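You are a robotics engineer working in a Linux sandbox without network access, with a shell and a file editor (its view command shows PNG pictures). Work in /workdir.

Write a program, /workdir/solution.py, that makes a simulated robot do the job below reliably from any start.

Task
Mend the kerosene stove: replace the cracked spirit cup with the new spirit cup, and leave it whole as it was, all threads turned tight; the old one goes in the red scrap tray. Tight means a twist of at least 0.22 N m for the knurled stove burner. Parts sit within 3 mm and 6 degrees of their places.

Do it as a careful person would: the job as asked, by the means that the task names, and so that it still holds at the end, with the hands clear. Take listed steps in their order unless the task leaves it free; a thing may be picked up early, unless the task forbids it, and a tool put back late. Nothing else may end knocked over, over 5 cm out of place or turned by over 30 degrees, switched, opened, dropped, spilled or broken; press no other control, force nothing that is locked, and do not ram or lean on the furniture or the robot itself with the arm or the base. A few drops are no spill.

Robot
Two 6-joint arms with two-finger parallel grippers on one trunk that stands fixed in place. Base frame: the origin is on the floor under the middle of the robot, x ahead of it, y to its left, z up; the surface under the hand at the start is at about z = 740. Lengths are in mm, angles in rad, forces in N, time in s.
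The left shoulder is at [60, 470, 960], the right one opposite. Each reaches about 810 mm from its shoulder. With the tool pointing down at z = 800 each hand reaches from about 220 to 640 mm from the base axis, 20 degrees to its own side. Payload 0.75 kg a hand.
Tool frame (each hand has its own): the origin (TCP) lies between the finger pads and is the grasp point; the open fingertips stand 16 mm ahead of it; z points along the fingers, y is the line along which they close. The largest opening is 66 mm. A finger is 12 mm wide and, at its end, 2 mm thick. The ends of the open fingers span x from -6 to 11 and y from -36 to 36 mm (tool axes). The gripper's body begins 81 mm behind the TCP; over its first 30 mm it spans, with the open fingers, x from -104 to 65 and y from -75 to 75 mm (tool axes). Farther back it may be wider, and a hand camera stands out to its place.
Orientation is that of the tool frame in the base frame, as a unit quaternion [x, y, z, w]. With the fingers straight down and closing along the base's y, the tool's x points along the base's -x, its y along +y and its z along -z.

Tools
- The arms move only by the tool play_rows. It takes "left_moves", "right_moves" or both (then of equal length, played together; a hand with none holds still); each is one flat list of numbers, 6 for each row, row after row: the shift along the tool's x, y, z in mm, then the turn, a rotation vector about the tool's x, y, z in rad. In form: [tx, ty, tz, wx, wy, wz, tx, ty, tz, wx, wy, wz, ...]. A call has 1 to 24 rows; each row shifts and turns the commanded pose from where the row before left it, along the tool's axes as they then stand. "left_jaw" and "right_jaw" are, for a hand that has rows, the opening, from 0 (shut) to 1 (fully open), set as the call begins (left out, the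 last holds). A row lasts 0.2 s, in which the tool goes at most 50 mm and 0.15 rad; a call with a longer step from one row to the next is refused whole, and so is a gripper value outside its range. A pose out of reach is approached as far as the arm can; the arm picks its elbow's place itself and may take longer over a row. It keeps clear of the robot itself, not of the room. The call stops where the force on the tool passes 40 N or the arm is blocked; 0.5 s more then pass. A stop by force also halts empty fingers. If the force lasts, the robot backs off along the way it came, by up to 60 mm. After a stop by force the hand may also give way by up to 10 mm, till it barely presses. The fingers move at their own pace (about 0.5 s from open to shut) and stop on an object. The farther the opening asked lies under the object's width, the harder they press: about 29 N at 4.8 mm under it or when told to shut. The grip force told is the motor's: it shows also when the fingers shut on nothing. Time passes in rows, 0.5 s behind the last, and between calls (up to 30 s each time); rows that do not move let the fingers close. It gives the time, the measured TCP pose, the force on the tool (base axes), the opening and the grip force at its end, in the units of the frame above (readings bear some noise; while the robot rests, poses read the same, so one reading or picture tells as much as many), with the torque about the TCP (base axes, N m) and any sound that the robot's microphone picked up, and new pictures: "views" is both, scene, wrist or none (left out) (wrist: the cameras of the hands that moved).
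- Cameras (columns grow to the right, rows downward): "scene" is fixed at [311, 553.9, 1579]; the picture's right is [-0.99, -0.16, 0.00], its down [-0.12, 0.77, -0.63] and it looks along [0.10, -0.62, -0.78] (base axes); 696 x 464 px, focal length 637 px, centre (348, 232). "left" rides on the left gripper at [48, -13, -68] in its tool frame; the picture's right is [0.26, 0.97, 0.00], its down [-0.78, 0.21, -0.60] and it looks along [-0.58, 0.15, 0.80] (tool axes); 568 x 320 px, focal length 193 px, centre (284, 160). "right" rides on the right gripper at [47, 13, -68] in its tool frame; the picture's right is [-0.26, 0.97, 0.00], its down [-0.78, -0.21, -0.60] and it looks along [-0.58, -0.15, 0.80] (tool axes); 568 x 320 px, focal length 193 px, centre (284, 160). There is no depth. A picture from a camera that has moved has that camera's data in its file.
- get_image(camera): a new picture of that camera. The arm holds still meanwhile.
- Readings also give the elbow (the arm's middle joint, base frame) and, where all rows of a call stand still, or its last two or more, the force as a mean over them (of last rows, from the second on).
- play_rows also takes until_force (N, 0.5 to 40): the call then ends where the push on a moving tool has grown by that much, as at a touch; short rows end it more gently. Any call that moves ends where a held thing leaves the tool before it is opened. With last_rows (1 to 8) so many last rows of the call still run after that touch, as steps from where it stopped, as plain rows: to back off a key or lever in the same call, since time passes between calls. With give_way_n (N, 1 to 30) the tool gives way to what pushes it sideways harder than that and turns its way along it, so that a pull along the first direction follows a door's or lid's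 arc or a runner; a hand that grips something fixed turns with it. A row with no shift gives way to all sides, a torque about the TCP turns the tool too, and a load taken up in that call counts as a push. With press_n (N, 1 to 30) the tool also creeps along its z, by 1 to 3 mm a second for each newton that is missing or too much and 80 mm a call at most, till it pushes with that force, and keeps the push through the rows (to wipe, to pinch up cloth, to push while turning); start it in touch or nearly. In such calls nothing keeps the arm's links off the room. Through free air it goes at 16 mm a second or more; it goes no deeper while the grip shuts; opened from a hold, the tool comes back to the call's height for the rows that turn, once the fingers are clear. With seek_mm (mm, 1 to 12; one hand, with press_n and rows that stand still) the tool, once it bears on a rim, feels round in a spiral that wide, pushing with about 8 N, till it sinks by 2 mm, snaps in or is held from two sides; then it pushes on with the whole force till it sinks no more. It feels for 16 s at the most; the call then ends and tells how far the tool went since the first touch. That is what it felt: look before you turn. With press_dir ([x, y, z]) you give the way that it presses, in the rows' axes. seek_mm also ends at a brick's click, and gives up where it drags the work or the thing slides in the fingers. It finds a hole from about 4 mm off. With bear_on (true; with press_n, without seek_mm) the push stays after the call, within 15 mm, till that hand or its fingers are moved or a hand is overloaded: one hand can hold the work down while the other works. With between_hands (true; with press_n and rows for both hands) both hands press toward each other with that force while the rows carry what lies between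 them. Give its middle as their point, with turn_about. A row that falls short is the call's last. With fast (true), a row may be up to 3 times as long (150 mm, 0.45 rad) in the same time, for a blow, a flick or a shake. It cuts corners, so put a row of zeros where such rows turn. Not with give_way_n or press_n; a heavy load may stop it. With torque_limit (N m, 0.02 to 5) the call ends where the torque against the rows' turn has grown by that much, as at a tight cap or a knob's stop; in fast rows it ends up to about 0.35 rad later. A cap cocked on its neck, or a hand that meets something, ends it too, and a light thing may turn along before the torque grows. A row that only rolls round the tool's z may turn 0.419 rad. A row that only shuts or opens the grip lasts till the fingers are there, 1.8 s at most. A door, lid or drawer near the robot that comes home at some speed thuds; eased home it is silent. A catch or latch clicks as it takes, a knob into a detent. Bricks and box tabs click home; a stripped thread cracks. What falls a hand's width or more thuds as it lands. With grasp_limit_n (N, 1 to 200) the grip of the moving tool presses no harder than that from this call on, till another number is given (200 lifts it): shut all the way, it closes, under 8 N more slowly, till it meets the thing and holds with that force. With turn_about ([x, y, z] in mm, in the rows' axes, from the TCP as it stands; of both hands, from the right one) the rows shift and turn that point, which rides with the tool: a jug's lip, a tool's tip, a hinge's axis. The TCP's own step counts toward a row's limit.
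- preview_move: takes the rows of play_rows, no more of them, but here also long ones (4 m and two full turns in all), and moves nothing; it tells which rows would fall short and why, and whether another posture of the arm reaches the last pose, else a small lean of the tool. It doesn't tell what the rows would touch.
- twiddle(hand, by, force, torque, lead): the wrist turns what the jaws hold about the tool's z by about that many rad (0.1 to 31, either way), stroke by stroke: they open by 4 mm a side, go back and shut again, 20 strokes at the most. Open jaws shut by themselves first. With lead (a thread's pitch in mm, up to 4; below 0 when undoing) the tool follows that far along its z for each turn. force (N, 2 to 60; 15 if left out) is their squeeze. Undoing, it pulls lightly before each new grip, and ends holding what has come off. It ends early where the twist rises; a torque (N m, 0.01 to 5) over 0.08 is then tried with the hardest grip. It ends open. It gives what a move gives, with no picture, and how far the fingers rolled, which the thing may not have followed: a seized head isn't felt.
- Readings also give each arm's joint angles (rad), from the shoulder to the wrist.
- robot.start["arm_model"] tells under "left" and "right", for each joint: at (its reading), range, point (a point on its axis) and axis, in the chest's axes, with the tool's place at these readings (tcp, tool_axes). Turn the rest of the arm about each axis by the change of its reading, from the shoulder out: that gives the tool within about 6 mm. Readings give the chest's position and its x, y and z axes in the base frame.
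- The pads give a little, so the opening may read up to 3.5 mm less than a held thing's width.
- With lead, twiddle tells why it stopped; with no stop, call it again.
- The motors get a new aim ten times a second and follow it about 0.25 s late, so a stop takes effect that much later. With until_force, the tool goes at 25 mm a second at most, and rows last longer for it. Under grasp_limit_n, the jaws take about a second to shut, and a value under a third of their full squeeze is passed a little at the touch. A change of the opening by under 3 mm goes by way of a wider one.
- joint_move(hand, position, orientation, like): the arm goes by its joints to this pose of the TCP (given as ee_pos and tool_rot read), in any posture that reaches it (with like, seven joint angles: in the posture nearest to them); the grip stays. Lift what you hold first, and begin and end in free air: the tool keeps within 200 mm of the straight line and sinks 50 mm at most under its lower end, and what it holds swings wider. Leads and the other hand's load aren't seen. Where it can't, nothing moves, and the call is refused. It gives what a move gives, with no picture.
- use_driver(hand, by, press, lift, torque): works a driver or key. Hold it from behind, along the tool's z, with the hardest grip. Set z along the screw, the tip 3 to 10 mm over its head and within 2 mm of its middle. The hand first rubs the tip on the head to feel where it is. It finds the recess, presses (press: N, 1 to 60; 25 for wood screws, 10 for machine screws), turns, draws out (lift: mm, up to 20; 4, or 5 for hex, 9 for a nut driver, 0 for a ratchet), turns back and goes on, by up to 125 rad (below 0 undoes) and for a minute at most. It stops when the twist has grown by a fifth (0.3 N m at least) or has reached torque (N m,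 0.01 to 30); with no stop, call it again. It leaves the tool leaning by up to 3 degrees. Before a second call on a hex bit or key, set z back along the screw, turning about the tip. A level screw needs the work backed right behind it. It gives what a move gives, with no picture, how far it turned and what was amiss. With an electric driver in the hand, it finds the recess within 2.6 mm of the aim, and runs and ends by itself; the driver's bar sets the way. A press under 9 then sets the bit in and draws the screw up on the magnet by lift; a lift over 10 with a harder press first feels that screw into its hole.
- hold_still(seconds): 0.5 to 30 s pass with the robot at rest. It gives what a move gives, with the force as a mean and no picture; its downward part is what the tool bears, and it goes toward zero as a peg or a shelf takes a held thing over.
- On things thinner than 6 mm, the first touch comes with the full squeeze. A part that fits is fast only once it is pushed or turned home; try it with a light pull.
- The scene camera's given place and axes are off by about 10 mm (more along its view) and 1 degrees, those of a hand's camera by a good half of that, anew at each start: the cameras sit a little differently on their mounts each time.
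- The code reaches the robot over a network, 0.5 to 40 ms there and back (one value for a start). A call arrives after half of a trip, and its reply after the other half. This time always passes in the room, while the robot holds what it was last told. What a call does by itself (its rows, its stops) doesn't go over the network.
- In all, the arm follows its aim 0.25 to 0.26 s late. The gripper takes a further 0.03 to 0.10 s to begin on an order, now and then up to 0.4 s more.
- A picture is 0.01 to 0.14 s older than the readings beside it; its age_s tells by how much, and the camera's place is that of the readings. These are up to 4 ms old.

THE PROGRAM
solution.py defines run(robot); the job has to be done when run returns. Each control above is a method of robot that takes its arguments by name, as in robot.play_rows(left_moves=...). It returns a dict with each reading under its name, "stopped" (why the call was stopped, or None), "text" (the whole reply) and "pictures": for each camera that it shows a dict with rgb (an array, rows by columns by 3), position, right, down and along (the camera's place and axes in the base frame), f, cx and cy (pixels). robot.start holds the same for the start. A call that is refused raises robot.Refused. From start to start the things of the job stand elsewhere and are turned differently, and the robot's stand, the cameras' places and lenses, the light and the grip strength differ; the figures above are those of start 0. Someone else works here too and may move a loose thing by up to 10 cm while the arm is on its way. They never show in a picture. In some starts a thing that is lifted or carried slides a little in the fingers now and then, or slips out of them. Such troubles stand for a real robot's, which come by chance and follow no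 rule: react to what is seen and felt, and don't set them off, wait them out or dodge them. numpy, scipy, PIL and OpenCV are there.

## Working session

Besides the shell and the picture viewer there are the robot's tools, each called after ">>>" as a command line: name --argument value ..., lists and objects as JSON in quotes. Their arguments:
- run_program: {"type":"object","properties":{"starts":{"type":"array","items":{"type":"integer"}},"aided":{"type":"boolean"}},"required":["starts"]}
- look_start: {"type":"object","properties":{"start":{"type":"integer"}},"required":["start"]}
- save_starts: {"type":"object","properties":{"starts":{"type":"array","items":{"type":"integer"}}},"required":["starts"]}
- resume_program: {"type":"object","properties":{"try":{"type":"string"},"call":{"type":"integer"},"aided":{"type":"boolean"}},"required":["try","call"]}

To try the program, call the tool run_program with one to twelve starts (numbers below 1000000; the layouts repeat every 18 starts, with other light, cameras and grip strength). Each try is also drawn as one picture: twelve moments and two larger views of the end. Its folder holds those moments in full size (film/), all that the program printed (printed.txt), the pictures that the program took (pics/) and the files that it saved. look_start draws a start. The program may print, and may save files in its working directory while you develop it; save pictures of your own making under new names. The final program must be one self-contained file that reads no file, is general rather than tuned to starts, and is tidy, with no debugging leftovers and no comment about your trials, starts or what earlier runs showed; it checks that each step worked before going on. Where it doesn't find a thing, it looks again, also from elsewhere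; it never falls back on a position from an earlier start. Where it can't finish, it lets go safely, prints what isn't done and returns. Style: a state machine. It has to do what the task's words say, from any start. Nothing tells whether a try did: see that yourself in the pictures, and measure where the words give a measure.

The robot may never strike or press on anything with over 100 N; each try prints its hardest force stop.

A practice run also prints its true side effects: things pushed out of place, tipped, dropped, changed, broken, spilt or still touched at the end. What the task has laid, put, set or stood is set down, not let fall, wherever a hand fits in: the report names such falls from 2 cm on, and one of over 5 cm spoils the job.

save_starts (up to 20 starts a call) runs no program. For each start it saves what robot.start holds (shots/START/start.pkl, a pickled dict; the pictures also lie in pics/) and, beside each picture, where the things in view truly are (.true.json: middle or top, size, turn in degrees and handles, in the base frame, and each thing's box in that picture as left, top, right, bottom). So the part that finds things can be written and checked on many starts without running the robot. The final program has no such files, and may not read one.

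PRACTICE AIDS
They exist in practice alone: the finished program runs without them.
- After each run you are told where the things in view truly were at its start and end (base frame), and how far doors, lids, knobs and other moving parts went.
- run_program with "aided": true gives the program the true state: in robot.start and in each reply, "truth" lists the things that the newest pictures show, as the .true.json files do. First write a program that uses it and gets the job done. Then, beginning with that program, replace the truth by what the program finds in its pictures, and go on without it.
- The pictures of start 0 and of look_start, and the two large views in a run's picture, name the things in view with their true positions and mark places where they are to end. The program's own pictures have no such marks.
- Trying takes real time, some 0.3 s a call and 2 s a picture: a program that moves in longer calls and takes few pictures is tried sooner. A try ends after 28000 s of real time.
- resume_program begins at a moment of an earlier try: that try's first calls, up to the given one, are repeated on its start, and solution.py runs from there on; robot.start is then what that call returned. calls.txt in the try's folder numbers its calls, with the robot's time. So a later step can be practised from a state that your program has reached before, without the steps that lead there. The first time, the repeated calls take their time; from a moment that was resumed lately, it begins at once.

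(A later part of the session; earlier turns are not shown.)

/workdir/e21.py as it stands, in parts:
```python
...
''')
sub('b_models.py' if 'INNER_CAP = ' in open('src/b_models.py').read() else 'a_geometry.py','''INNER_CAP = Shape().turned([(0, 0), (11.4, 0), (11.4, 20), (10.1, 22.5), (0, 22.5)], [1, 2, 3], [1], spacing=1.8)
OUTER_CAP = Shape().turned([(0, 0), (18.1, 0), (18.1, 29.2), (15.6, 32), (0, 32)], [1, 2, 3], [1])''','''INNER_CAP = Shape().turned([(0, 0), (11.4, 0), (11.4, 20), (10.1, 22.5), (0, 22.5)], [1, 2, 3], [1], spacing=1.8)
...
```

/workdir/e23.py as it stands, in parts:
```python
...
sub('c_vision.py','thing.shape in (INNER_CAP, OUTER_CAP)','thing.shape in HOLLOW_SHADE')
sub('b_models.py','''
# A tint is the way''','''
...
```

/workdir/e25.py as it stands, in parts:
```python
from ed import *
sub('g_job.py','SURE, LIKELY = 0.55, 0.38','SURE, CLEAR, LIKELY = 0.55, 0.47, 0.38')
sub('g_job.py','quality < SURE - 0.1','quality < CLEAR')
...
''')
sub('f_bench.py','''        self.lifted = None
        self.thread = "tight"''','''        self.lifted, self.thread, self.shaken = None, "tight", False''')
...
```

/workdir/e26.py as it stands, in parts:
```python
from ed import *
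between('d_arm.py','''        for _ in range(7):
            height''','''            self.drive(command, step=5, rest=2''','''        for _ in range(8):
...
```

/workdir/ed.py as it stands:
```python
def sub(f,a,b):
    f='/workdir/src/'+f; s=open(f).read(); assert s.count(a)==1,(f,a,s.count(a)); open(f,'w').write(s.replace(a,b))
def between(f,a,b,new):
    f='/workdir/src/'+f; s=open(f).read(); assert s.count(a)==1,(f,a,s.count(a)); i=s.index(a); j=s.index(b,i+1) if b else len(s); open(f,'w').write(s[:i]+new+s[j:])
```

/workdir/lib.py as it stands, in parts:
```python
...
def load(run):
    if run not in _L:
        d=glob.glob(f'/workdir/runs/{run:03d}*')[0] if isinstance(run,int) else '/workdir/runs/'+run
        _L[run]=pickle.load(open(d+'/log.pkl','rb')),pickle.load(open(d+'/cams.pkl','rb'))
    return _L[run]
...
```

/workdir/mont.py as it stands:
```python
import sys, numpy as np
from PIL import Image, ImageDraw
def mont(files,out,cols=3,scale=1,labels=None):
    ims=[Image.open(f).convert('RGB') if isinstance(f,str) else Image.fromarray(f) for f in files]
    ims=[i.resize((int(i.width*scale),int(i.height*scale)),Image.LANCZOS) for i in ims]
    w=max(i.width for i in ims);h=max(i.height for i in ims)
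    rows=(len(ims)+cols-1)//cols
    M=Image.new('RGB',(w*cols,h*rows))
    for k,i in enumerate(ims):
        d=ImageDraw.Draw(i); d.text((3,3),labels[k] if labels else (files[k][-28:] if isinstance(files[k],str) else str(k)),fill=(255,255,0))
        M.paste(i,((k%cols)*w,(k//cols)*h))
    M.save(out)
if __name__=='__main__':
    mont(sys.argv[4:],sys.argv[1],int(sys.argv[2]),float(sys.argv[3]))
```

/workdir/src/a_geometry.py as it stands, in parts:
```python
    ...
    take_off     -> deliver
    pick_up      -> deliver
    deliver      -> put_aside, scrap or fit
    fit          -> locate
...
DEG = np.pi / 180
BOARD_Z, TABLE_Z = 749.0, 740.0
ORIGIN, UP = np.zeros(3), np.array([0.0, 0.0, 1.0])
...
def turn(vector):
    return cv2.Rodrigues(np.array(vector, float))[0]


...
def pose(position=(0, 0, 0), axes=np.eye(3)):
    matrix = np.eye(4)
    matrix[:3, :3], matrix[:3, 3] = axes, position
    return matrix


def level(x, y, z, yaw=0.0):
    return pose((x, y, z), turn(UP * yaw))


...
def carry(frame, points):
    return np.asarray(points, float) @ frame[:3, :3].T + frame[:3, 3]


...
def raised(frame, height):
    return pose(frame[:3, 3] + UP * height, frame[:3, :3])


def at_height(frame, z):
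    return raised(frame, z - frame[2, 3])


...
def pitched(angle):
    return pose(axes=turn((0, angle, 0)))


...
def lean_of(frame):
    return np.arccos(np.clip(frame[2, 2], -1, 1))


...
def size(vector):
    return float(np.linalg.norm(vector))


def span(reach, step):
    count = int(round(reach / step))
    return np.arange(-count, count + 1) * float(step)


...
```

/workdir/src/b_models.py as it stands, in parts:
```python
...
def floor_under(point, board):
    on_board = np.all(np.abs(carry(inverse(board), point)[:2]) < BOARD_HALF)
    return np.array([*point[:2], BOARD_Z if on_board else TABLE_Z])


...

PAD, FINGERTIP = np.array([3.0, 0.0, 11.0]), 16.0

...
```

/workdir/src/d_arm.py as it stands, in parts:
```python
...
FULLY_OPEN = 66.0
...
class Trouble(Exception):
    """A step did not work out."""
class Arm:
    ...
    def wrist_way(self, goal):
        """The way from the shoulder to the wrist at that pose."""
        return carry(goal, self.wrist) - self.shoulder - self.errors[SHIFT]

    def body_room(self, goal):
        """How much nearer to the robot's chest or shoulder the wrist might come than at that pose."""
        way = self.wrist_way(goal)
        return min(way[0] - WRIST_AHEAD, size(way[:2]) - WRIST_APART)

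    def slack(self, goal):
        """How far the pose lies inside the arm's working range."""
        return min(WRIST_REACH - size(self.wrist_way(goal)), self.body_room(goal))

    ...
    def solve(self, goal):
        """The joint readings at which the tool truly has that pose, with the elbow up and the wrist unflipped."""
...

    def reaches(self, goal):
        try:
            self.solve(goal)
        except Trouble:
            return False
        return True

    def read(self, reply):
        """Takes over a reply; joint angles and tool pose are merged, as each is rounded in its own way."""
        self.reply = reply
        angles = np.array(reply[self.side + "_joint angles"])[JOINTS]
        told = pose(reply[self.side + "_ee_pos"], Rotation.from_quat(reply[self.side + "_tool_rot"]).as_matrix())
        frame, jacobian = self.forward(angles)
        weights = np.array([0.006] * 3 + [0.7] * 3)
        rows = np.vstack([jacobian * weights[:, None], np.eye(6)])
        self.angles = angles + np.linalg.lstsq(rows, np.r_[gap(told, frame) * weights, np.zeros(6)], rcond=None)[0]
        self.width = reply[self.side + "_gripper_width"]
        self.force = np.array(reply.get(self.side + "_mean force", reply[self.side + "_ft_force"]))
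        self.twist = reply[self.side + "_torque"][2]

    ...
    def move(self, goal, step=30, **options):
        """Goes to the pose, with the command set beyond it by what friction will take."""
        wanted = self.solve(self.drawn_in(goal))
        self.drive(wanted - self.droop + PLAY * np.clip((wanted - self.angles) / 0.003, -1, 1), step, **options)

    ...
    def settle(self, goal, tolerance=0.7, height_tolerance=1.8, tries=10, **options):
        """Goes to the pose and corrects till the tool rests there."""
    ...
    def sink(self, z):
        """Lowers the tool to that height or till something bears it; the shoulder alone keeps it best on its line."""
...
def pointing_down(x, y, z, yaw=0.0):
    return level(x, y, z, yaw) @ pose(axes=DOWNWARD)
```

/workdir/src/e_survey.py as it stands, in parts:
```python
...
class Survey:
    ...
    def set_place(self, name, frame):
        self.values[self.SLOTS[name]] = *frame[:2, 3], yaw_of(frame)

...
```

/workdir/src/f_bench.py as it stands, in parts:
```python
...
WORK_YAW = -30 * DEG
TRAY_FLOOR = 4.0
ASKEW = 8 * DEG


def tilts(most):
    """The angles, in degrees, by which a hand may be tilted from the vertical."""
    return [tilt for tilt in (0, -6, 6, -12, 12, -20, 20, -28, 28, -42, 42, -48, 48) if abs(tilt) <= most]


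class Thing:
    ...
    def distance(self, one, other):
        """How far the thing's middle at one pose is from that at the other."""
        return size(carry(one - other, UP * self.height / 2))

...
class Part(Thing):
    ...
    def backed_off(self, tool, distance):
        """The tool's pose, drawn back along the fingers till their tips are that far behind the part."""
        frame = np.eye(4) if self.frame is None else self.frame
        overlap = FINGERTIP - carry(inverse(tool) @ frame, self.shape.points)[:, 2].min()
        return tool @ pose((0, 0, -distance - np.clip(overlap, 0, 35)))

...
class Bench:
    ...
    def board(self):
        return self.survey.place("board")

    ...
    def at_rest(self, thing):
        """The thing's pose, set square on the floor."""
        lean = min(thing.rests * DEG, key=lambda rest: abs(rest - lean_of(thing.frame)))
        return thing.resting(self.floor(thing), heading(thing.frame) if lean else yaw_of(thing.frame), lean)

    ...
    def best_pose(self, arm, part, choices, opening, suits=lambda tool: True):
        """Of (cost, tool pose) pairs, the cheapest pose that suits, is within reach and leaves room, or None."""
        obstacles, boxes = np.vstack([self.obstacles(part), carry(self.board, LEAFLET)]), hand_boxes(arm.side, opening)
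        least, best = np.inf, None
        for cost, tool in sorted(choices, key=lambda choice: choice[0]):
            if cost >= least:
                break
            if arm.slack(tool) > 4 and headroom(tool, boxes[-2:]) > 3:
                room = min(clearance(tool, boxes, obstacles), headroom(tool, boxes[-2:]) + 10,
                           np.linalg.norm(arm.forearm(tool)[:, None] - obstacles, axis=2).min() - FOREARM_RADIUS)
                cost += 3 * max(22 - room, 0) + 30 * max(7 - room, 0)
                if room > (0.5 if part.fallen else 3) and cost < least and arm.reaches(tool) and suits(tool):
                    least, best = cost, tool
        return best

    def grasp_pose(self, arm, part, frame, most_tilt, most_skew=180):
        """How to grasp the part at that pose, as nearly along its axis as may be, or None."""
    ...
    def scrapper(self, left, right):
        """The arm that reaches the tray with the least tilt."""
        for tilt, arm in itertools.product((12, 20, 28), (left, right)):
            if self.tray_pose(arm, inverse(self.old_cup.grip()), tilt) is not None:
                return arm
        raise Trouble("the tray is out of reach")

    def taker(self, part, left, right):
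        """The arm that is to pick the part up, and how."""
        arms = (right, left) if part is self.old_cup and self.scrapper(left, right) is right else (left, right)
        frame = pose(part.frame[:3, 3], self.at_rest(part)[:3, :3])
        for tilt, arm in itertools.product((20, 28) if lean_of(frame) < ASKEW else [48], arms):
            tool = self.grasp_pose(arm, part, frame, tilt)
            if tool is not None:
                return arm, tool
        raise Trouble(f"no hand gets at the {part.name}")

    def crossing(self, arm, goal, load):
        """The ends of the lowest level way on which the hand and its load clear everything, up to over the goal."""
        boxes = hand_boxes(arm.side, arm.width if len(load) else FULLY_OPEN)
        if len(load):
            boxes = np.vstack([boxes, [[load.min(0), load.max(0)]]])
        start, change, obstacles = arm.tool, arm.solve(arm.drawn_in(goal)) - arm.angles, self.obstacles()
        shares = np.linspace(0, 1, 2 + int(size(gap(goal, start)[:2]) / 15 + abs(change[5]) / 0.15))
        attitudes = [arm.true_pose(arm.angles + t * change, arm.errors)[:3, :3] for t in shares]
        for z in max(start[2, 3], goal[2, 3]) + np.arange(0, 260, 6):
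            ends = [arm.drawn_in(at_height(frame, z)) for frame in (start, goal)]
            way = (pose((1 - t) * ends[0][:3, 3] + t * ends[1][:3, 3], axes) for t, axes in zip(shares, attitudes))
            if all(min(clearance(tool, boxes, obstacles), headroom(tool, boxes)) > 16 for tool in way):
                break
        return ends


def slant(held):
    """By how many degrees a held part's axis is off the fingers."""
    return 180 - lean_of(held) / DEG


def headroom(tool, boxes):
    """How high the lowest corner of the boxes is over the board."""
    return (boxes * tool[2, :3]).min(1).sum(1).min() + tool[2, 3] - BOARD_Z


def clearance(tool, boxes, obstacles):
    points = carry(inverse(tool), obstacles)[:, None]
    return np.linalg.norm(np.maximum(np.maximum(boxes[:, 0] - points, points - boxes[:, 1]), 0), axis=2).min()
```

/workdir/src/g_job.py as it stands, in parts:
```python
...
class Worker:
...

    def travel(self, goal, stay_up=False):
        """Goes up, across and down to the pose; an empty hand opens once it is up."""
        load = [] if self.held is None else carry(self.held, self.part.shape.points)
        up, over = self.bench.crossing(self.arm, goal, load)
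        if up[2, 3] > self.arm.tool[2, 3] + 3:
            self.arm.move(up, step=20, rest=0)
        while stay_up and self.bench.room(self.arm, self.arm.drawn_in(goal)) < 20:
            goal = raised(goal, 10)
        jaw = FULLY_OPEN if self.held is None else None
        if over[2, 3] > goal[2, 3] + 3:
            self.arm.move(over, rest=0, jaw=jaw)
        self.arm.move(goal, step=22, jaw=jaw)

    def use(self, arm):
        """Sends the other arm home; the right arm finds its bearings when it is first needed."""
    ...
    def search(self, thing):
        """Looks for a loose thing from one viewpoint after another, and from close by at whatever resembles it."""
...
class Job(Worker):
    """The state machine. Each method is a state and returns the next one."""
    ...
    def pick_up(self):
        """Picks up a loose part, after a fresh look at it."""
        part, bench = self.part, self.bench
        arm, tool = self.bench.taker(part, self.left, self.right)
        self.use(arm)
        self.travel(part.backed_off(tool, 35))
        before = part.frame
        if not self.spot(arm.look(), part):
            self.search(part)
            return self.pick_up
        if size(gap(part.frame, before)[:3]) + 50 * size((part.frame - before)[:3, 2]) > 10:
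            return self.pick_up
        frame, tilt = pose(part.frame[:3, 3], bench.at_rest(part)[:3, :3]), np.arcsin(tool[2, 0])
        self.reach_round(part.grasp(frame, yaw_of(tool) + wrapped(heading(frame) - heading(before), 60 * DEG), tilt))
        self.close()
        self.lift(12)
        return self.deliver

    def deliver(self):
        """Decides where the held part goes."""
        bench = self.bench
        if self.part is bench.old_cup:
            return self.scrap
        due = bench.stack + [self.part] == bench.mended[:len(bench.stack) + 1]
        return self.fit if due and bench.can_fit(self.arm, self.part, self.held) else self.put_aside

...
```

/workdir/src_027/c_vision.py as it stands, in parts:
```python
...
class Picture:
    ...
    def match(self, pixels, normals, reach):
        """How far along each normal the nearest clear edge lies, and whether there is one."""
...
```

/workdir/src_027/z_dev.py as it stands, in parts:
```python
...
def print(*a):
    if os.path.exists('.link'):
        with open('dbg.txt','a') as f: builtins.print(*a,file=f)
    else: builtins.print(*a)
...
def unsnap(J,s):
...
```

View /workdir/runs/028_start303/film.png

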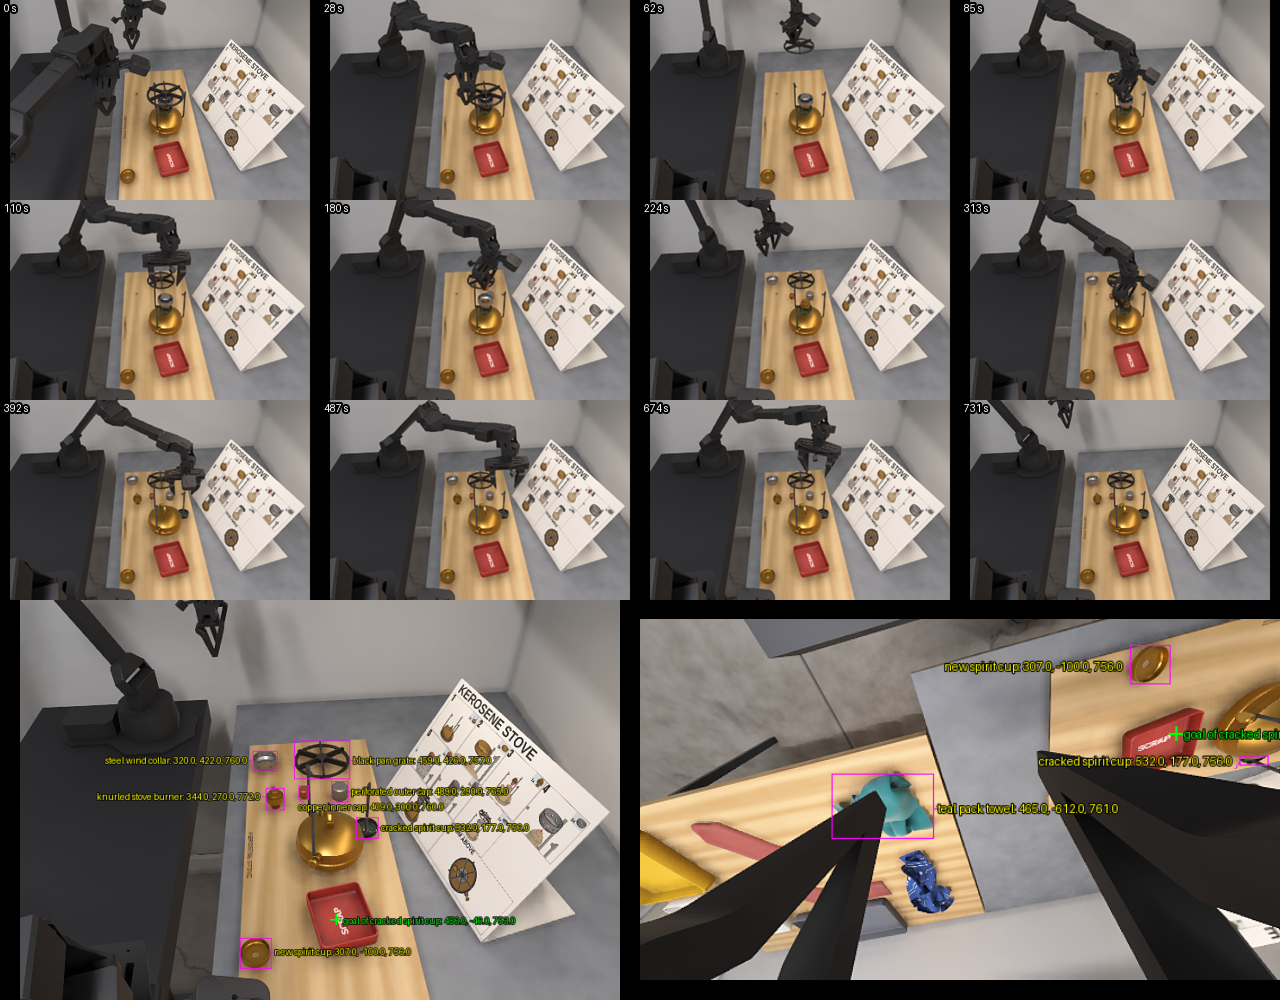

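```bash
cd /workdir; cp solution.py solution_028.py; grep -n -i -E "left the tool|thud|sound" runs/028_start303/calls.txt | cut -c1-250 | head; sed -n 1,5p runs/028_start303/calls.txt | cut -c1-300; ls runs/028_start303/pics | grep png | tr '\n' ' '; cat lib.py; cat drop.py
```

```text
1 3.3 s play_rows
2 3.4 s get_image
3 8.0 s play_rows
4 8.0 s get_image
5 14.9 s play_rows
000_left.png 000_right.png 000_scene.png 002_left.png 005_left.png 008_left.png 010_left.png 013_left.png 016_left.png 020_left.png 024_left.png 027_left.png 031_left.png 052_left.png 060_left.png 064_left.png 082_left.png 086_left.png 088_left.png 091_left.png 095_left.png 112_left.png 119_left.png 123_left.png 134_left.png 141_left.png 145_left.png 160_left.png 166_left.png 171_left.png 218_left.png 221_left.png 232_left.png 239_left.png 243_left.png 258_left.png 261_left.png 263_left.png 266_left.png 269_left.png 273_left.png 276_left.png 279_left.png 286_left.png 289_left.png 292_left.png 296_left.png 303_left.png 306_left.png 309_left.png 313_left.png 320_left.png 323_left.png 326_left.png 330_left.png 337_left.png 340_left.png 343_left.png 347_left.png 354_left.png 357_left.png 360_left.png 364_left.png 371_left.png 374_left.png 377_left.png 381_left.png 388_left.png 391_left.png 394_left.png 398_left.png 404_left.png 407_left.png 411_left.png 415_left.png 421_left.png 424_left.png 427_left.png 432_left.png 438_left.png 441_left.png 444_left.png 447_left.png 454_left.png 457_left.png 460_left.png 463_left.png 469_left.png 473_left.png 476_left.png 480_left.png import glob,pickle
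exec(''.join(open(f).read() for f in sorted(glob.glob('/workdir/src/*.py'))))
from mont import mont
_L={}
def load(run):
    if run not in _L:
        d=glob.glob(f'/workdir/runs/{run:03d}*')[0] if isinstance(run,int) else '/workdir/runs/'+run
        _L[run]=pickle.load(open(d+'/log.pkl','rb')),pickle.load(open(d+'/cams.pkl','rb'))
    return _L[run]
def getpic(run,n):
    log,cams=load(run); c=cams[n]; P=Picture(list(log[n]['pictures'].values())[0]); P.camera=c['cam']; P.c=c; P.truth=truth(log[n]); P.name=f'{run}/{n}'
    for h in finger_hulls(c['w']): P.blank(carry(inverse(c['cam'])@c['tool'],h),3)
    return P
def draw(P,bodies,k=3,half=None,screens=()):
    px=P.outline(bodies,screens)[2]; P.marks=[px]
    if half is None: return show(P,None,k=k)
    c=(px.min(0)+px.max(0))/2 if len(px) else np.array([284,160]); x=int(np.clip(c[0]-half,0,568-2*half)); y=int(np.clip(c[1]-half,0,320-2*half))
    return show(P,None,box=(x,y,x+2*half,y+2*half),k=k)
def bundle(views,x0,sig,reaches=(6,5,4,3,3,2,2,1.5,1.5)):
    """views: list of (P, fn(x)->bodies in camera frame, indices of x that matter)"""
    x=x0.copy()
    for reach in reaches:
        H=np.diag(sig**-2.); b=H@(x0-x); stats=[]
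        for P,fn,idx in views:
            B=fn(x); owner,own,px,nr=P.outline(B); eyes=[inverse(f)[:3,3] for s,f in B]
            al=lambda B:np.vstack([P.project(carry(f,s.edges(e)[0])) for (s,f),e in zip(B,eyes)])
            A=al(B); sel=np.linalg.norm(A[None]-px[:,None],axis=2).argmin(1)
            o,fd=P.match(px,nr,reach); J=np.zeros((len(px),len(x)))
            for i in idx:
                y=x.copy(); y[i]+=1e-5; A2=al(fn(y))
                if len(A2)==len(A): J[:,i]=((A2-A)[sel]*nr).sum(1)/1e-5
            w=fd*solitude(px,nr)/(1+(3*o/reach)**2)/.49
            H+=J.T@(J*w[:,None]); b+=J.T@(w*o); m=fd&(abs(o)<1); stats.append(f'{P.name}:{m.sum()}/{len(m)}:{o[m].std():.2f}')
        x+=np.linalg.solve(H,b)
    print(*stats); return x,np.sqrt(np.diag(np.linalg.inv(H)))
import os
class _R: n=0
def job_at(run,n):
    """A Job in the state in which picture n of that run was taken, and the picture."""
    log,cams=load(run); r=_R(); r.start=log[0]; r.Refused=KeyError; J=Job(r); unsnap(J,cams[n]['snap'])
    m=max(k for k in range(n+1) if 'left_ee_pos' in log[k])
    for a in (J.left,J.right): a.read(log[m])
    P=getpic(run,n); P.n=n
    return J,P
def save(ims,cols=2,name='v/a.png'):
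    if os.path.exists(name): os.remove(name)
    ims=list(ims)+[ims[0]*0]*(-len(ims)%cols)
    cv2.imwrite(name,np.vstack([np.hstack(ims[i:i+cols]) for i in range(0,len(ims),cols)])[...,::-1])
def crop(run,n,key,half=32,k=5):
    J,P=job_at(run,n); log=load(run)[0]
    t=[v for q,v in P.truth.items() if key in q]
    if not t: return None
    off=J.bench.board[:2,3]-[v for q,v in truth(log[0]).items() if 'board' in q][0]['centre'][:2]
    p=np.array(t[0]['centre'])+[*off,0]; q=carry(inverse(P.camera),p); c=P.project(q)
    if not P.clear[P.cell(c)]: return None
    x=int(np.clip(c[0]-half,0,568-2*half)); y=int(np.clip(c[1]-half,0,320-2*half)); P.marks=[]
    im=np.ascontiguousarray(show(P,None,box=(x,y,x+2*half,y+2*half),k=k)); cv2.putText(im,f"{run[4:]}/{n} t{t[0].get('tilt')} d{size(q):.0f}",(3,14),0,.5,(0,255,0)); return im
import re
def found(run,n,half=60,k=2,which=0,plain=False):
    """Picture n with the logged fit drawn in."""
    J,P=job_at(run,n); L=[m for l in open(f'/workdir/runs/{run}/dbg.txt') if (m:=re.match(rf'\s+find {n} (.*) (\d+) q (\S+) \[(.*)\] lean (\S+) yaw (\S+)',l))]; m=L[which]
    t=[t for t in J.bench.things if t.name==m[1]][0]; f=level(*map(float,m[4].split()),float(m[6])*DEG)@pitched(float(m[5])*DEG*(float(m[5])>8))
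    if m[2]=='29': f=P.c['tool']@f
    im=np.ascontiguousarray(draw(P,P.viewed([(t.shape,f)]),k=k,half=half)); cv2.putText(im,f"{run[9:]}/{n} q{m[3]}",(3,14),0,.5,(0,255,255)); return im
MOST_TROUBLES=24
_travel=Worker.travel; _lift=Worker.lift; ARMED=[]; RNG=[]; NDROP={}
def lift(W,h):
    if not RNG: RNG.append(np.random.default_rng(int(W.robot.start['pictures']['left']['rgb'].sum())))
    p=W.arm.tool[:3,3].copy(); _lift(W,h); ARMED.clear()
    if RNG[0].random()<(0.1 if p[2]>820 else 0.8 if W.part is W.bench.burner else .35) and NDROP.get(W.part.name,0)<1: ARMED.append((p,RNG[0].uniform(90,185)))
def travel(W,goal,stay_up=False):
    if ARMED and W.held is not None:
        p,left=ARMED.pop(); up,over=W.bench.crossing(W.arm,goal,carry(W.held,W.part.shape.points)); NDROP[W.part.name]=NDROP.get(W.part.name,0)+1
        rise=up[2,3]-p[2]; W.arm.move(at_height(up,p[2]+min(left,rise)),step=20)
        W.arm.jaws(W.part.opening); W.arm.play([np.zeros(6)]*3); W.arm.jaws(0)
        raise Trouble('DROP %s rise %.0f from z %.0f'%(W.part.name,min(left,rise),p[2]))
    _travel(W,goal,stay_up)
Worker.travel=travel; Worker.lift=lift
_search=Worker.search
def search(W,t):
    try: return _search(W,t)
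    except Trouble: W.troubles+=12; raise
Worker.search=search
```

View /workdir/runs/028_start311/film.png

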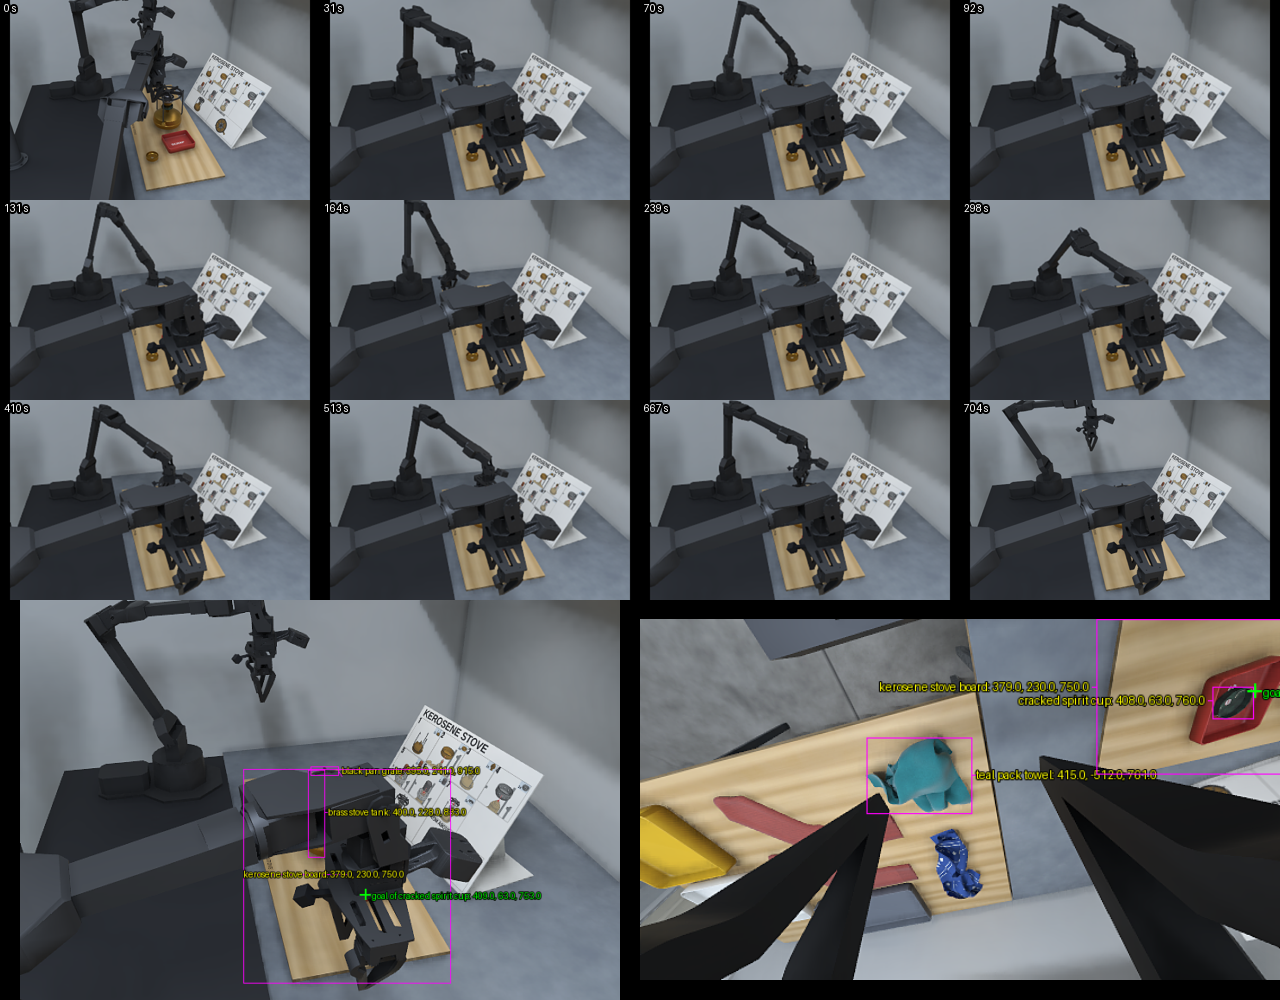

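```bash
cd /workdir && cat > gmap.py <<'EOF'
from lib import *
import sys
log=load('027_start201')[0]
class R: pass
def bench_at(sx,sy,tray=(40,-190,0)):
    r=R(); r.start=log[0]; r.Refused=KeyError; r.n=0; J=Job(r); b=J.bench
    J.survey.set_place('stove',level(sx,sy,0)); J.survey.set_place('board',level(sx-25,sy,0))
    b.tray.frame=level(sx+tray[0],sy+tray[1],BOARD_Z,tray[2]*DEG)
    for p in b.mended[1:]: p.frame=b.board@level(*p.spot,0)
    b.stack=[]
    return J
if __name__=='__main__':
  for sx,sy in ((454,130),(404,130)):
    J=bench_at(sx,sy); b=J.bench; part=b.old_cup; part.fallen=True
    print(sx,sy)
    for x in range(130,-160,-20):
        row=''
        for y in range(160,-161,-20):
            if np.hypot(x,y)<88: row+='   '; continue
            f=level(sx+x,sy+y,BOARD_Z); part.frame=f; c=' --'
            for tilt,arm in itertools.product((20,28,48),(J.left,J.right)):
                if b.grasp_pose(arm,part,f,tilt) is not None: c=arm.side[0]+str(tilt); break
            row+=c
        print('%4d'%x,row,flush=True)
    f=level(sx+78,sy+47,BOARD_Z); print([b.grasp_pose(a,part,f,48) is not None for a in (J.left,J.right)])
EOF
time python3 gmap.py
```

```text
454 130Traceback (most recent call last):
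  File "/workdir/gmap.py", line 24, in <module>
    print('%4d'%x,row,flush=True)
    ~~~~~^^^^^^^^^^^^^^^^^^^^^^^^
TypeError: print() got an unexpected keyword argument 'flush'

real	0m4.609s
user	0m4.655s
sys	0m0.084s
```

```bash
cd /workdir && sed -i 's/,flush=True//' gmap.py && time python3 gmap.py; cat > last.py <<'EOF'
import sys,glob,cv2,numpy as np
run=sys.argv[1]; idx=[int(a) for a in sys.argv[2:]]
fs=sorted(glob.glob(f'runs/{run}/pics/*_left.png'))
ims=[]
for i in idx:
    im=cv2.imread(fs[i]); cv2.putText(im,fs[i].split('/')[-1],(3,14),0,.5,(0,255,0)); ims.append(im)
ims+=[ims[0]*0]*(len(ims)%2)
cv2.imwrite('v/a.png',np.vstack([np.hstack(ims[i:i+2]) for i in range(0,len(ims),2)]))
EOF
python3 last.py 028_start311 -14 -11 -8 -5
```

```text
454 130
 130 l20l20l20l28l28 -- -- -- -- -- -- -- -- -- -- -- --
 110 l20l20l20l20l20l28 -- -- -- -- -- -- --r48r48 --r28
  90 l20l20l20l20l20l20 -- -- -- -- -- -- --r48 -- --r28
  70 l20l20l20l20l20l20                -- --r48r28r20r20
  50 l20l20l20l20l20                      -- --r20r20r20
  30 l20l20l20l20                           r28r48r20r20
  10 l20l20l20l20                           r20r20r20r20
 -10 l20l20l20l20                           r20r20r20r20
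 -30 l20l20l20l28                           r28r20r20l20
 -50 l20l20l20l20l48                     l48r20l20l20l20
 -70 l20l20l20l20l28l28               l28l28l20l20l20l20
 -90 l20l20l20l20l20l20l20l20l20l20l20l20l20l20l20l20l20
-110 l20l20l20l20l20l20l20l20l20l20l20l20l20l20l20l20l20
-130 l20l20l20l20l20l20l20l20l20l20l20l20l20l20l20l20l20
-150 l20l20l20l20l20l20l20l20l20l20l20l20l20l20l20l20l20
[False, False]
404 130
 130 l20l20l20l20l28 -- -- -- -- -- -- -- --r28r28r28r20
 110 l20l20l20l20l20l28 -- -- -- -- -- --l20l20r20r20r20
  90 l20l20l20l20l20l20 -- -- -- -- -- --r28l20l20l20r20
  70 l20l20l20l20l20l20                --r28l20l20l20l20
  50 l20l20l20l20l20                     r20r20l20l20l20
  30 l20l20l20l20                           l20r48l20l20
  10 l20l20l20l20                           r20l20l20l20
 -10 l20l20l20l20                           r20r20l20l20
 -30 l20l20l20l28                           r28r20l20l20
 -50 l20l20l20l28l48                     l48r20l20l20l20
 -70 l20l20l20l20l28l28               l28l28l20l20l20l20
 -90 l20l20l20l20l20l20l20l20l20l20l20l20l20l20l20l20l20
-110 l20l20l20l20l20l20l20l20l20l20l20l20l20l20l20l20l20
-130 l20l20l20l20l20l20l20l20l20l20l20l20l20l20l20l20l20
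-150 l20l20l20l20l20l20l20l20l20l20l20l20l20l20l20l20l20
[False, False]
real	1m6.363s
user	1m6.481s
sys	0m0.072s
```

View /workdir/v/a.png

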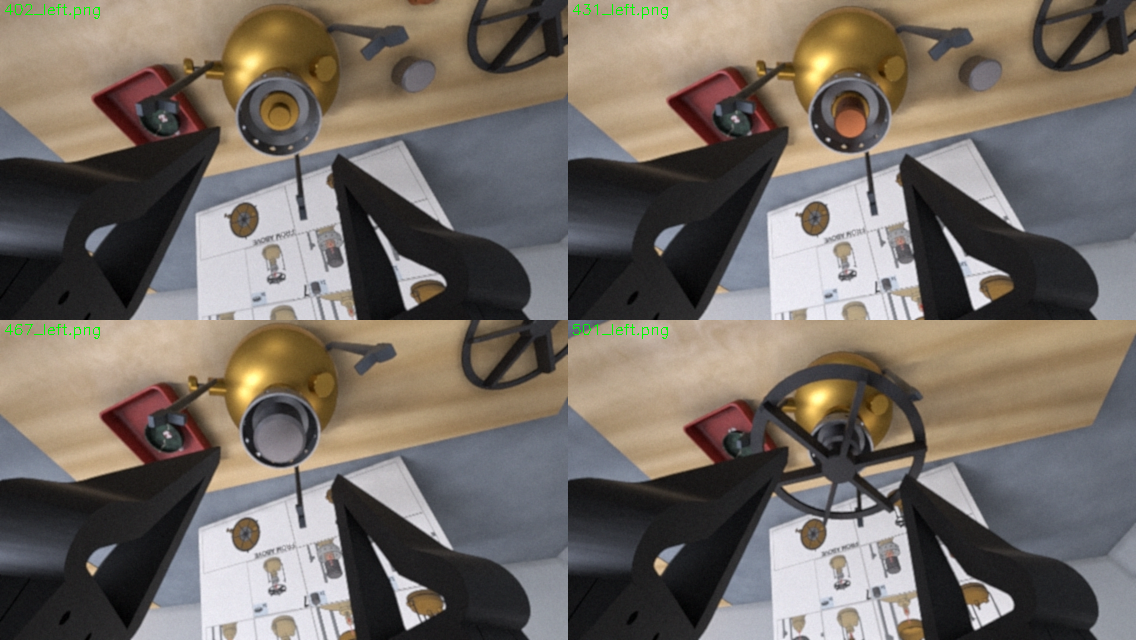

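```bash
cd /workdir && cat > e.py <<'EOF'
from ed import *
between('f_bench.py','    def taker(','    def crossing(','''    def taker(self, part, left, right):
        """The arm that is to pick the part up and its tool's pose, or None twice if no hand gets at the part."""
        arms = (right, left) if part is self.old_cup and self.scrapper(left, right) is right else (left, right)
        frame = pose(part.frame[:3, 3], self.at_rest(part)[:3, :3])
        for tilt, arm in itertools.product((20, 28) if lean_of(frame) < ASKEW else [48], arms):
            tool = self.grasp_pose(arm, part, frame, tilt)
            if tool is not None:
                return arm, tool
        return None, None

    def ways_out(self, part):
        """The straight ways on which the part can slide and stay on the board, shortest first."""
        floor, obstacles = self.floor(part), self.obstacles(part)
        obstacles = obstacles[obstacles[:, 2] < BOARD_Z + 50, :2]
        for length, yaw in itertools.product((40, 70, 100, 130), span(180, 15)[1:] * DEG):
            way = length * turn(UP * yaw)[:, 0]
            room = [np.linalg.norm(obstacles - (floor + t * way)[:2], axis=1).min() for t in np.linspace(0, 1, 12)]
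            if min(room) >= min(room[0], part.radius + 2) and floor_under(floor + 1.3 * way, self.board)[2] == floor[2]:
                yield way

    def drag(self, part, left, right):
        """The arm whose shut fingertips can draw the part to where it can grasp it, its tool's pose, and the way."""
        frame = self.at_rest(part)
        top = self.floor(part) * [1, 1, 0] + UP * carry(frame, part.shape.points)[:, 2].max()
        for way, arm in itertools.product(self.ways_out(part), (left, right)):
            def suits(tool):
                return all(self.best_pose(arm, part, [(0, pose(t * way - DRAG_DEPTH * UP) @ tool)], 0) is not None
                           for t in (0, 0.3, 0.6, 1))

            if self.grasp_pose(arm, part, pose(0.7 * way) @ frame, 20) is not None:
                tip = top + way / size(way) * max(part.radius - 14, 0)
                choices = [(abs(tilt), pointing_down(*tip, yaw * DEG) @ pitched(tilt * DEG) @ pose(-TIP))
                           for yaw, tilt in itertools.product(span(180, 15), tilts(42))]
                tool = self.best_pose(arm, part, choices, 0, suits)
                if tool is not None:
                    return arm, tool, way
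        raise Trouble(f"no hand gets at the {part.name}")

''')
sub('f_bench.py','TRAY_FLOOR = 4.0\n','TRAY_FLOOR = 4.0\nDRAG_DEPTH = 12.0\n')
sub('b_models.py','PAD, FINGERTIP = np.array([3.0, 0.0, 11.0]), 16.0','PAD, TIP = np.array([3.0, 0.0, 11.0]), np.array([3.0, 0.0, 16.0])')
sub('f_bench.py','overlap = FINGERTIP -','overlap = TIP[2] -')
EOF
python3 e.py && cat > gmap2.py <<'EOF'
from gmap import *
import time
sx,sy=map(float,sys.argv[1:3])
J=bench_at(sx,sy,(2,-176,11)); b=J.bench; part=b.old_cup; part.fallen=True
def at(x,y):
    part.frame=level(sx+x,sy+y,BOARD_Z)
    if b.taker(part,J.left,J.right)[0]: return '      . '
    try: a,t,w=b.drag(part,J.left,J.right); return ' %s%3d/%2d'%(a.side[0],size(w),abs(np.arcsin(t[2,0])/DEG))
    except Trouble: return '     -- '
t=time.time(); print(at(78,47),time.time()-t)
for x in range(110,20,-20):
    t=time.time()
    print('%4d'%x,''.join('        ' if np.hypot(x,y)<88 else at(x,y) for y in range(80,-121,-20)),'%.0fs'%(time.time()-t))
EOF
(timeout 550 python3 gmap2.py 454 130 > /tmp/g1 2>&1 &  timeout 550 python3 gmap2.py 404 130 >/tmp/g2 2>&1; wait; cat /tmp/g1 /tmp/g2)
```

```text
 l 40/28 1.193789005279541
 110       .       .  l 40/28     --      --      --      --      --      --      --  r130/28 18s
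  90       .       .  l 40/28 l 70/28     --      --      --      --      --      --       .  11s
  70       .       .                                              --      --       .       .  3s
  50       .                                                              --       .       .  1s
  30                                                                              --  r 40/28 2s
 l 40/28 1.449387550354004
 110       .       .  l 40/28     --      --      --      --      --       .       .       .  24s
  90       .       .  l 40/28 l 70/28     --      --      --  r100/28      .       .       .  16s
  70       .       .                                          r 40/28      .       .       .  2s
  50       .                                                               .       .       .  1s
  30                                                                               .       .  0s
```

```bash
cd /workdir && cat > e.py <<'EOF'
from ed import *
sub('g_job.py','''    def travel(self, goal, stay_up=False):
        """Goes up, across and down to the pose; an empty hand opens once it is up."""''','''    def travel(self, goal, stay_up=False, opening=FULLY_OPEN):
        """Goes up, across and down to the pose; an empty hand takes that opening once it is up."""''')
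sub('g_job.py','jaw = FULLY_OPEN if self.held is None else None','jaw = opening if self.held is None else None')
sub('g_job.py','''        arm, tool = self.bench.taker(part, self.left, self.right)
''','''        arm, tool = bench.taker(part, self.left, self.right)
        if arm is None:
            return self.draw_out
''')
sub('g_job.py','''    def deliver(self):
''','''    def draw_out(self):
        """Slides a part round which the open hand has no room into the open, with the shut fingertips."""
        part, before = self.part, self.part.frame
        arm, tool, way = self.bench.drag(part, self.left, self.right)
        self.use(arm)
        self.travel(raised(tool, 20), opening=0)
        arm.settle(raised(tool, 6), tolerance=1.5, height_tolerance=3, step=5)
        arm.sink(tool[2, 3] - DRAG_DEPTH)
        arm.move(pose(way - 2 * UP) @ arm.tool, step=4, free=False)
        part.frame = pose(0.7 * way) @ before
        arm.move(raised(arm.tool, DRAG_DEPTH + 30), step=8)
        self.search(part)
        if part.distance(part.frame, before) < 10:
            raise Trouble(f"the {part.name} has not come along")
        return self.pick_up

    def deliver(self):
''')
sub('a_geometry.py','''    pick_up      -> deliver
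''','''    pick_up      -> deliver, or draw_out and back where the hand has no room
''')
EOF
python3 e.py; grep -n -B6 -A3 "can't reach" runs/027_start210/dbg.txt; cat > t20.py <<'EOF'
from lib import *
run='027_start210'; log,cams=load(run); S=pickle.load(open(f'runs/{run}/states.pkl','rb'))
import re
L=open(f'runs/{run}/dbg.txt').read().split('\n'); i=[k for k,l in enumerate(L) if "can't reach" in l][0]
n=int([l for l in L[:i] if re.match(r'\d+ ',l)][-1].split()[0])
r=_R=type('R',(),{})(); r.start=log[0]; r.Refused=KeyError; r.n=0; J=Job(r); unsnap(J,S[n]); m=max(k for k in range(n+1) if 'left_ee_pos' in log[k])
for a in (J.left,J.right): a.read(log[m])
part=J.bench.new_cup; arm,tool=J.bench.taker(part,J.left,J.right); g=at_height(part.backed_off(tool,35),1081); print(g,arm.tool)
s=g
for k in range(160):
    if k%10==0: print(k,s[:3,3],arm.wrist_way(s),arm.slack(s),arm.reaches(s))
    inward = arm.wrist_way(s) * [-1, -1, 0] if arm.body_room(s) > 0 else np.array([1.0, 0, 0])
    s = pose(4 * inward / size(inward)) @ s
EOF
python3 t20.py
```

```text
145-    sink 249 8.4 [-2.5 -1.4 12.2]
146-    touch 249 0.4 [ 1.   0.3 -0.4  0.2 -0.3  0.1] [-2.5 -1.4 12.2]
147-    find 253 cracked cup 25 q 0.69 [ 434.2 -165.5  752.8] lean 0.7 yaw 30.3
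148-    find 253 cracked cup 7 q 0.63 [ 435.7 -166.5  749. ] lean 0.7 yaw -0.0
149-253 425s choose cracked cup
150-253 425s pick_up new cup
151:Trouble in pick_up: the left hand can't reach [ 276.  -93. 1081.]
152-      T new spirit cup [288.0, -96.0, 756.0] [50.0, 50.0, 14.0] yaw 47.0 tilt 0
153-255 376s recover new cup
154-258 436s locate new cup
[[   0.49   -0.87    0.05  275.99]
 [  -0.86   -0.5    -0.09  -93.22]
 [   0.1     0.     -0.99 1081.  ]
 [   0.      0.      0.      1.  ]] [[  -1.     -0.01   -0.    261.42]
 [  -0.01    1.     -0.03  422.47]
 [   0.     -0.03   -1.   1079.91]
 [   0.      0.      0.      1.  ]]
0 [ 275.99  -93.22 1081.  ] [ 206.36 -544.49  317.5 ] -69.22107546730979 False
10 [ 261.81  -55.81 1081.  ] [ 192.19 -507.09  317.5 ] -34.39439285061428 False
20 [ 247.64  -18.41 1081.  ] [ 178.01 -469.68  317.5 ] -0.21951414285388182 False
30 [ 233.46   18.99 1081.  ] [ 163.83 -432.28  317.5 ] 18.83381572144799 False
40 [ 219.29   56.4  1081.  ] [ 149.66 -394.87  317.5 ] 4.6577694676474835 False
50 [ 215.77   86.25 1081.  ] [ 146.15 -365.02  317.5 ] 1.14500330273151 False
60 [ 217.01  112.1  1081.  ] [ 147.38 -339.17  317.5 ] 2.382258048984454 False
70 [ 217.55  137.65 1081.  ] [ 147.93 -313.62  317.5 ] 2.926639704623625 False
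80 [ 217.34  162.84 1081.  ] [ 147.71 -288.43  317.5 ] 2.7118925896531607 False
90 [ 216.22  187.58 1081.  ] [ 146.59 -263.7   317.5 ] 1.589344446086102 False
100 [ 214.12  211.77 1081.  ] [ 144.49 -239.5   317.5 ] -0.5052825856066079 False
110 [ 217.22  232.01 1081.  ] [ 147.6  -219.27  317.5 ] 2.5972055830032446 False
120 [ 213.13  254.91 1081.  ] [ 143.5  -196.36  317.5 ] -1.5023488802466147 False
130 [ 214.37  273.84 1081.  ] [ 144.75 -177.43  317.5 ] -0.25350927501358456 True
140 [ 214.63  291.95 1081.  ] [ 145.   -159.32  317.5 ] 0.00018845213435270125 True
150 [ 213.96  309.21 1081.  ] [ 144.33 -142.07  317.5 ] -0.6719903982252902 True
```

```bash
cd /workdir && cat > e.py <<'EOF'
from ed import *
between('d_arm.py','    def reaches(self','    def read(','''    def reaches(self, goal, spare_roll=0.0):
        try:
            return abs(self.solve(goal)[5]) < self.limits[5, 1] - spare_roll
        except Trouble:
            return False

''')
sub('f_bench.py','''                if room > (0.5 if part.fallen else 3) and cost < least and arm.reaches(tool) and suits(tool):
''','''                if room > (0.5 if part.fallen else 3) and cost < least and arm.reaches(tool, 0.2) and suits(tool):
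''')
EOF
cat >> t20.py <<'EOF'
print(arm.limits, arm.solve(tool))
EOF
python3 t20.py | tail -6; python3 e.py; python3 t20.py | tail -24; python3 mk.py
```

```text
[[-3.05  3.05]
 [-1.82  1.22]
 [ 0.03  3.11]
 [-3.05  3.05]
 [ 0.15  2.2 ]
 [-3.05  3.05]] [ 1.21  1.12  0.69 -0.05  1.22 -3.  ]
 [   0.     -0.03   -1.   1079.91]
 [   0.      0.      0.      1.  ]]
0 [ 272.99  -94.8  1081.  ] [ 182.08 -537.5   314.25] -54.697589448978874 False
10 [ 260.16  -56.91 1081.  ] [ 169.24 -499.61  314.25] -20.010307180651125 False
20 [ 247.33  -19.03 1081.  ] [ 156.41 -461.73  314.25] 11.41052972767568 True
30 [ 239.78   15.07 1081.  ] [ 148.86 -427.63  314.25] 3.860185619751718 True
40 [ 237.03   45.21 1081.  ] [ 146.11 -397.49  314.25] 1.113193965080825 True
50 [ 239.06   71.38 1081.  ] [ 148.15 -371.32  314.25] 3.1498505373316164 True
60 [ 234.92  100.98 1081.  ] [ 144.01 -341.72  314.25] -0.9925719686242758 True
70 [ 235.54  126.56 1081.  ] [ 144.62 -316.14  314.25] -0.37975314330591914 True
80 [ 235.39  151.79 1081.  ] [ 144.48 -290.91  314.25] -0.5241672185244681 True
90 [ 234.38  176.58 1081.  ] [ 143.47 -266.11  314.25] -1.5310514414263707 True
100 [ 238.5   197.43 1081.  ] [ 147.59 -245.26  314.25] 2.5899162976379557 True
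110 [ 235.69  221.19 1081.  ] [ 144.78 -221.5   314.25] -0.22407069960488002 True
120 [ 238.06  240.94 1081.  ] [ 147.14 -201.76  314.25] 2.1416266644257007 True
130 [ 239.54  260.05 1081.  ] [ 148.62 -182.65  314.25] 3.621931106745052 True
140 [ 233.45  281.42 1081.  ] [ 142.53 -161.28  314.25] -2.465509836215773 True
150 [ 239.72  295.96 1081.  ] [ 148.8  -146.74  314.25] 3.8046326933698538 True
[[-3.05  3.05]
 [-1.82  1.22]
 [ 0.03  3.11]
 [-3.05  3.05]
 [ 0.15  2.2 ]
 [-3.05  3.05]] [ 1.24  1.06  0.82 -0.15  1.07  0.56]
```

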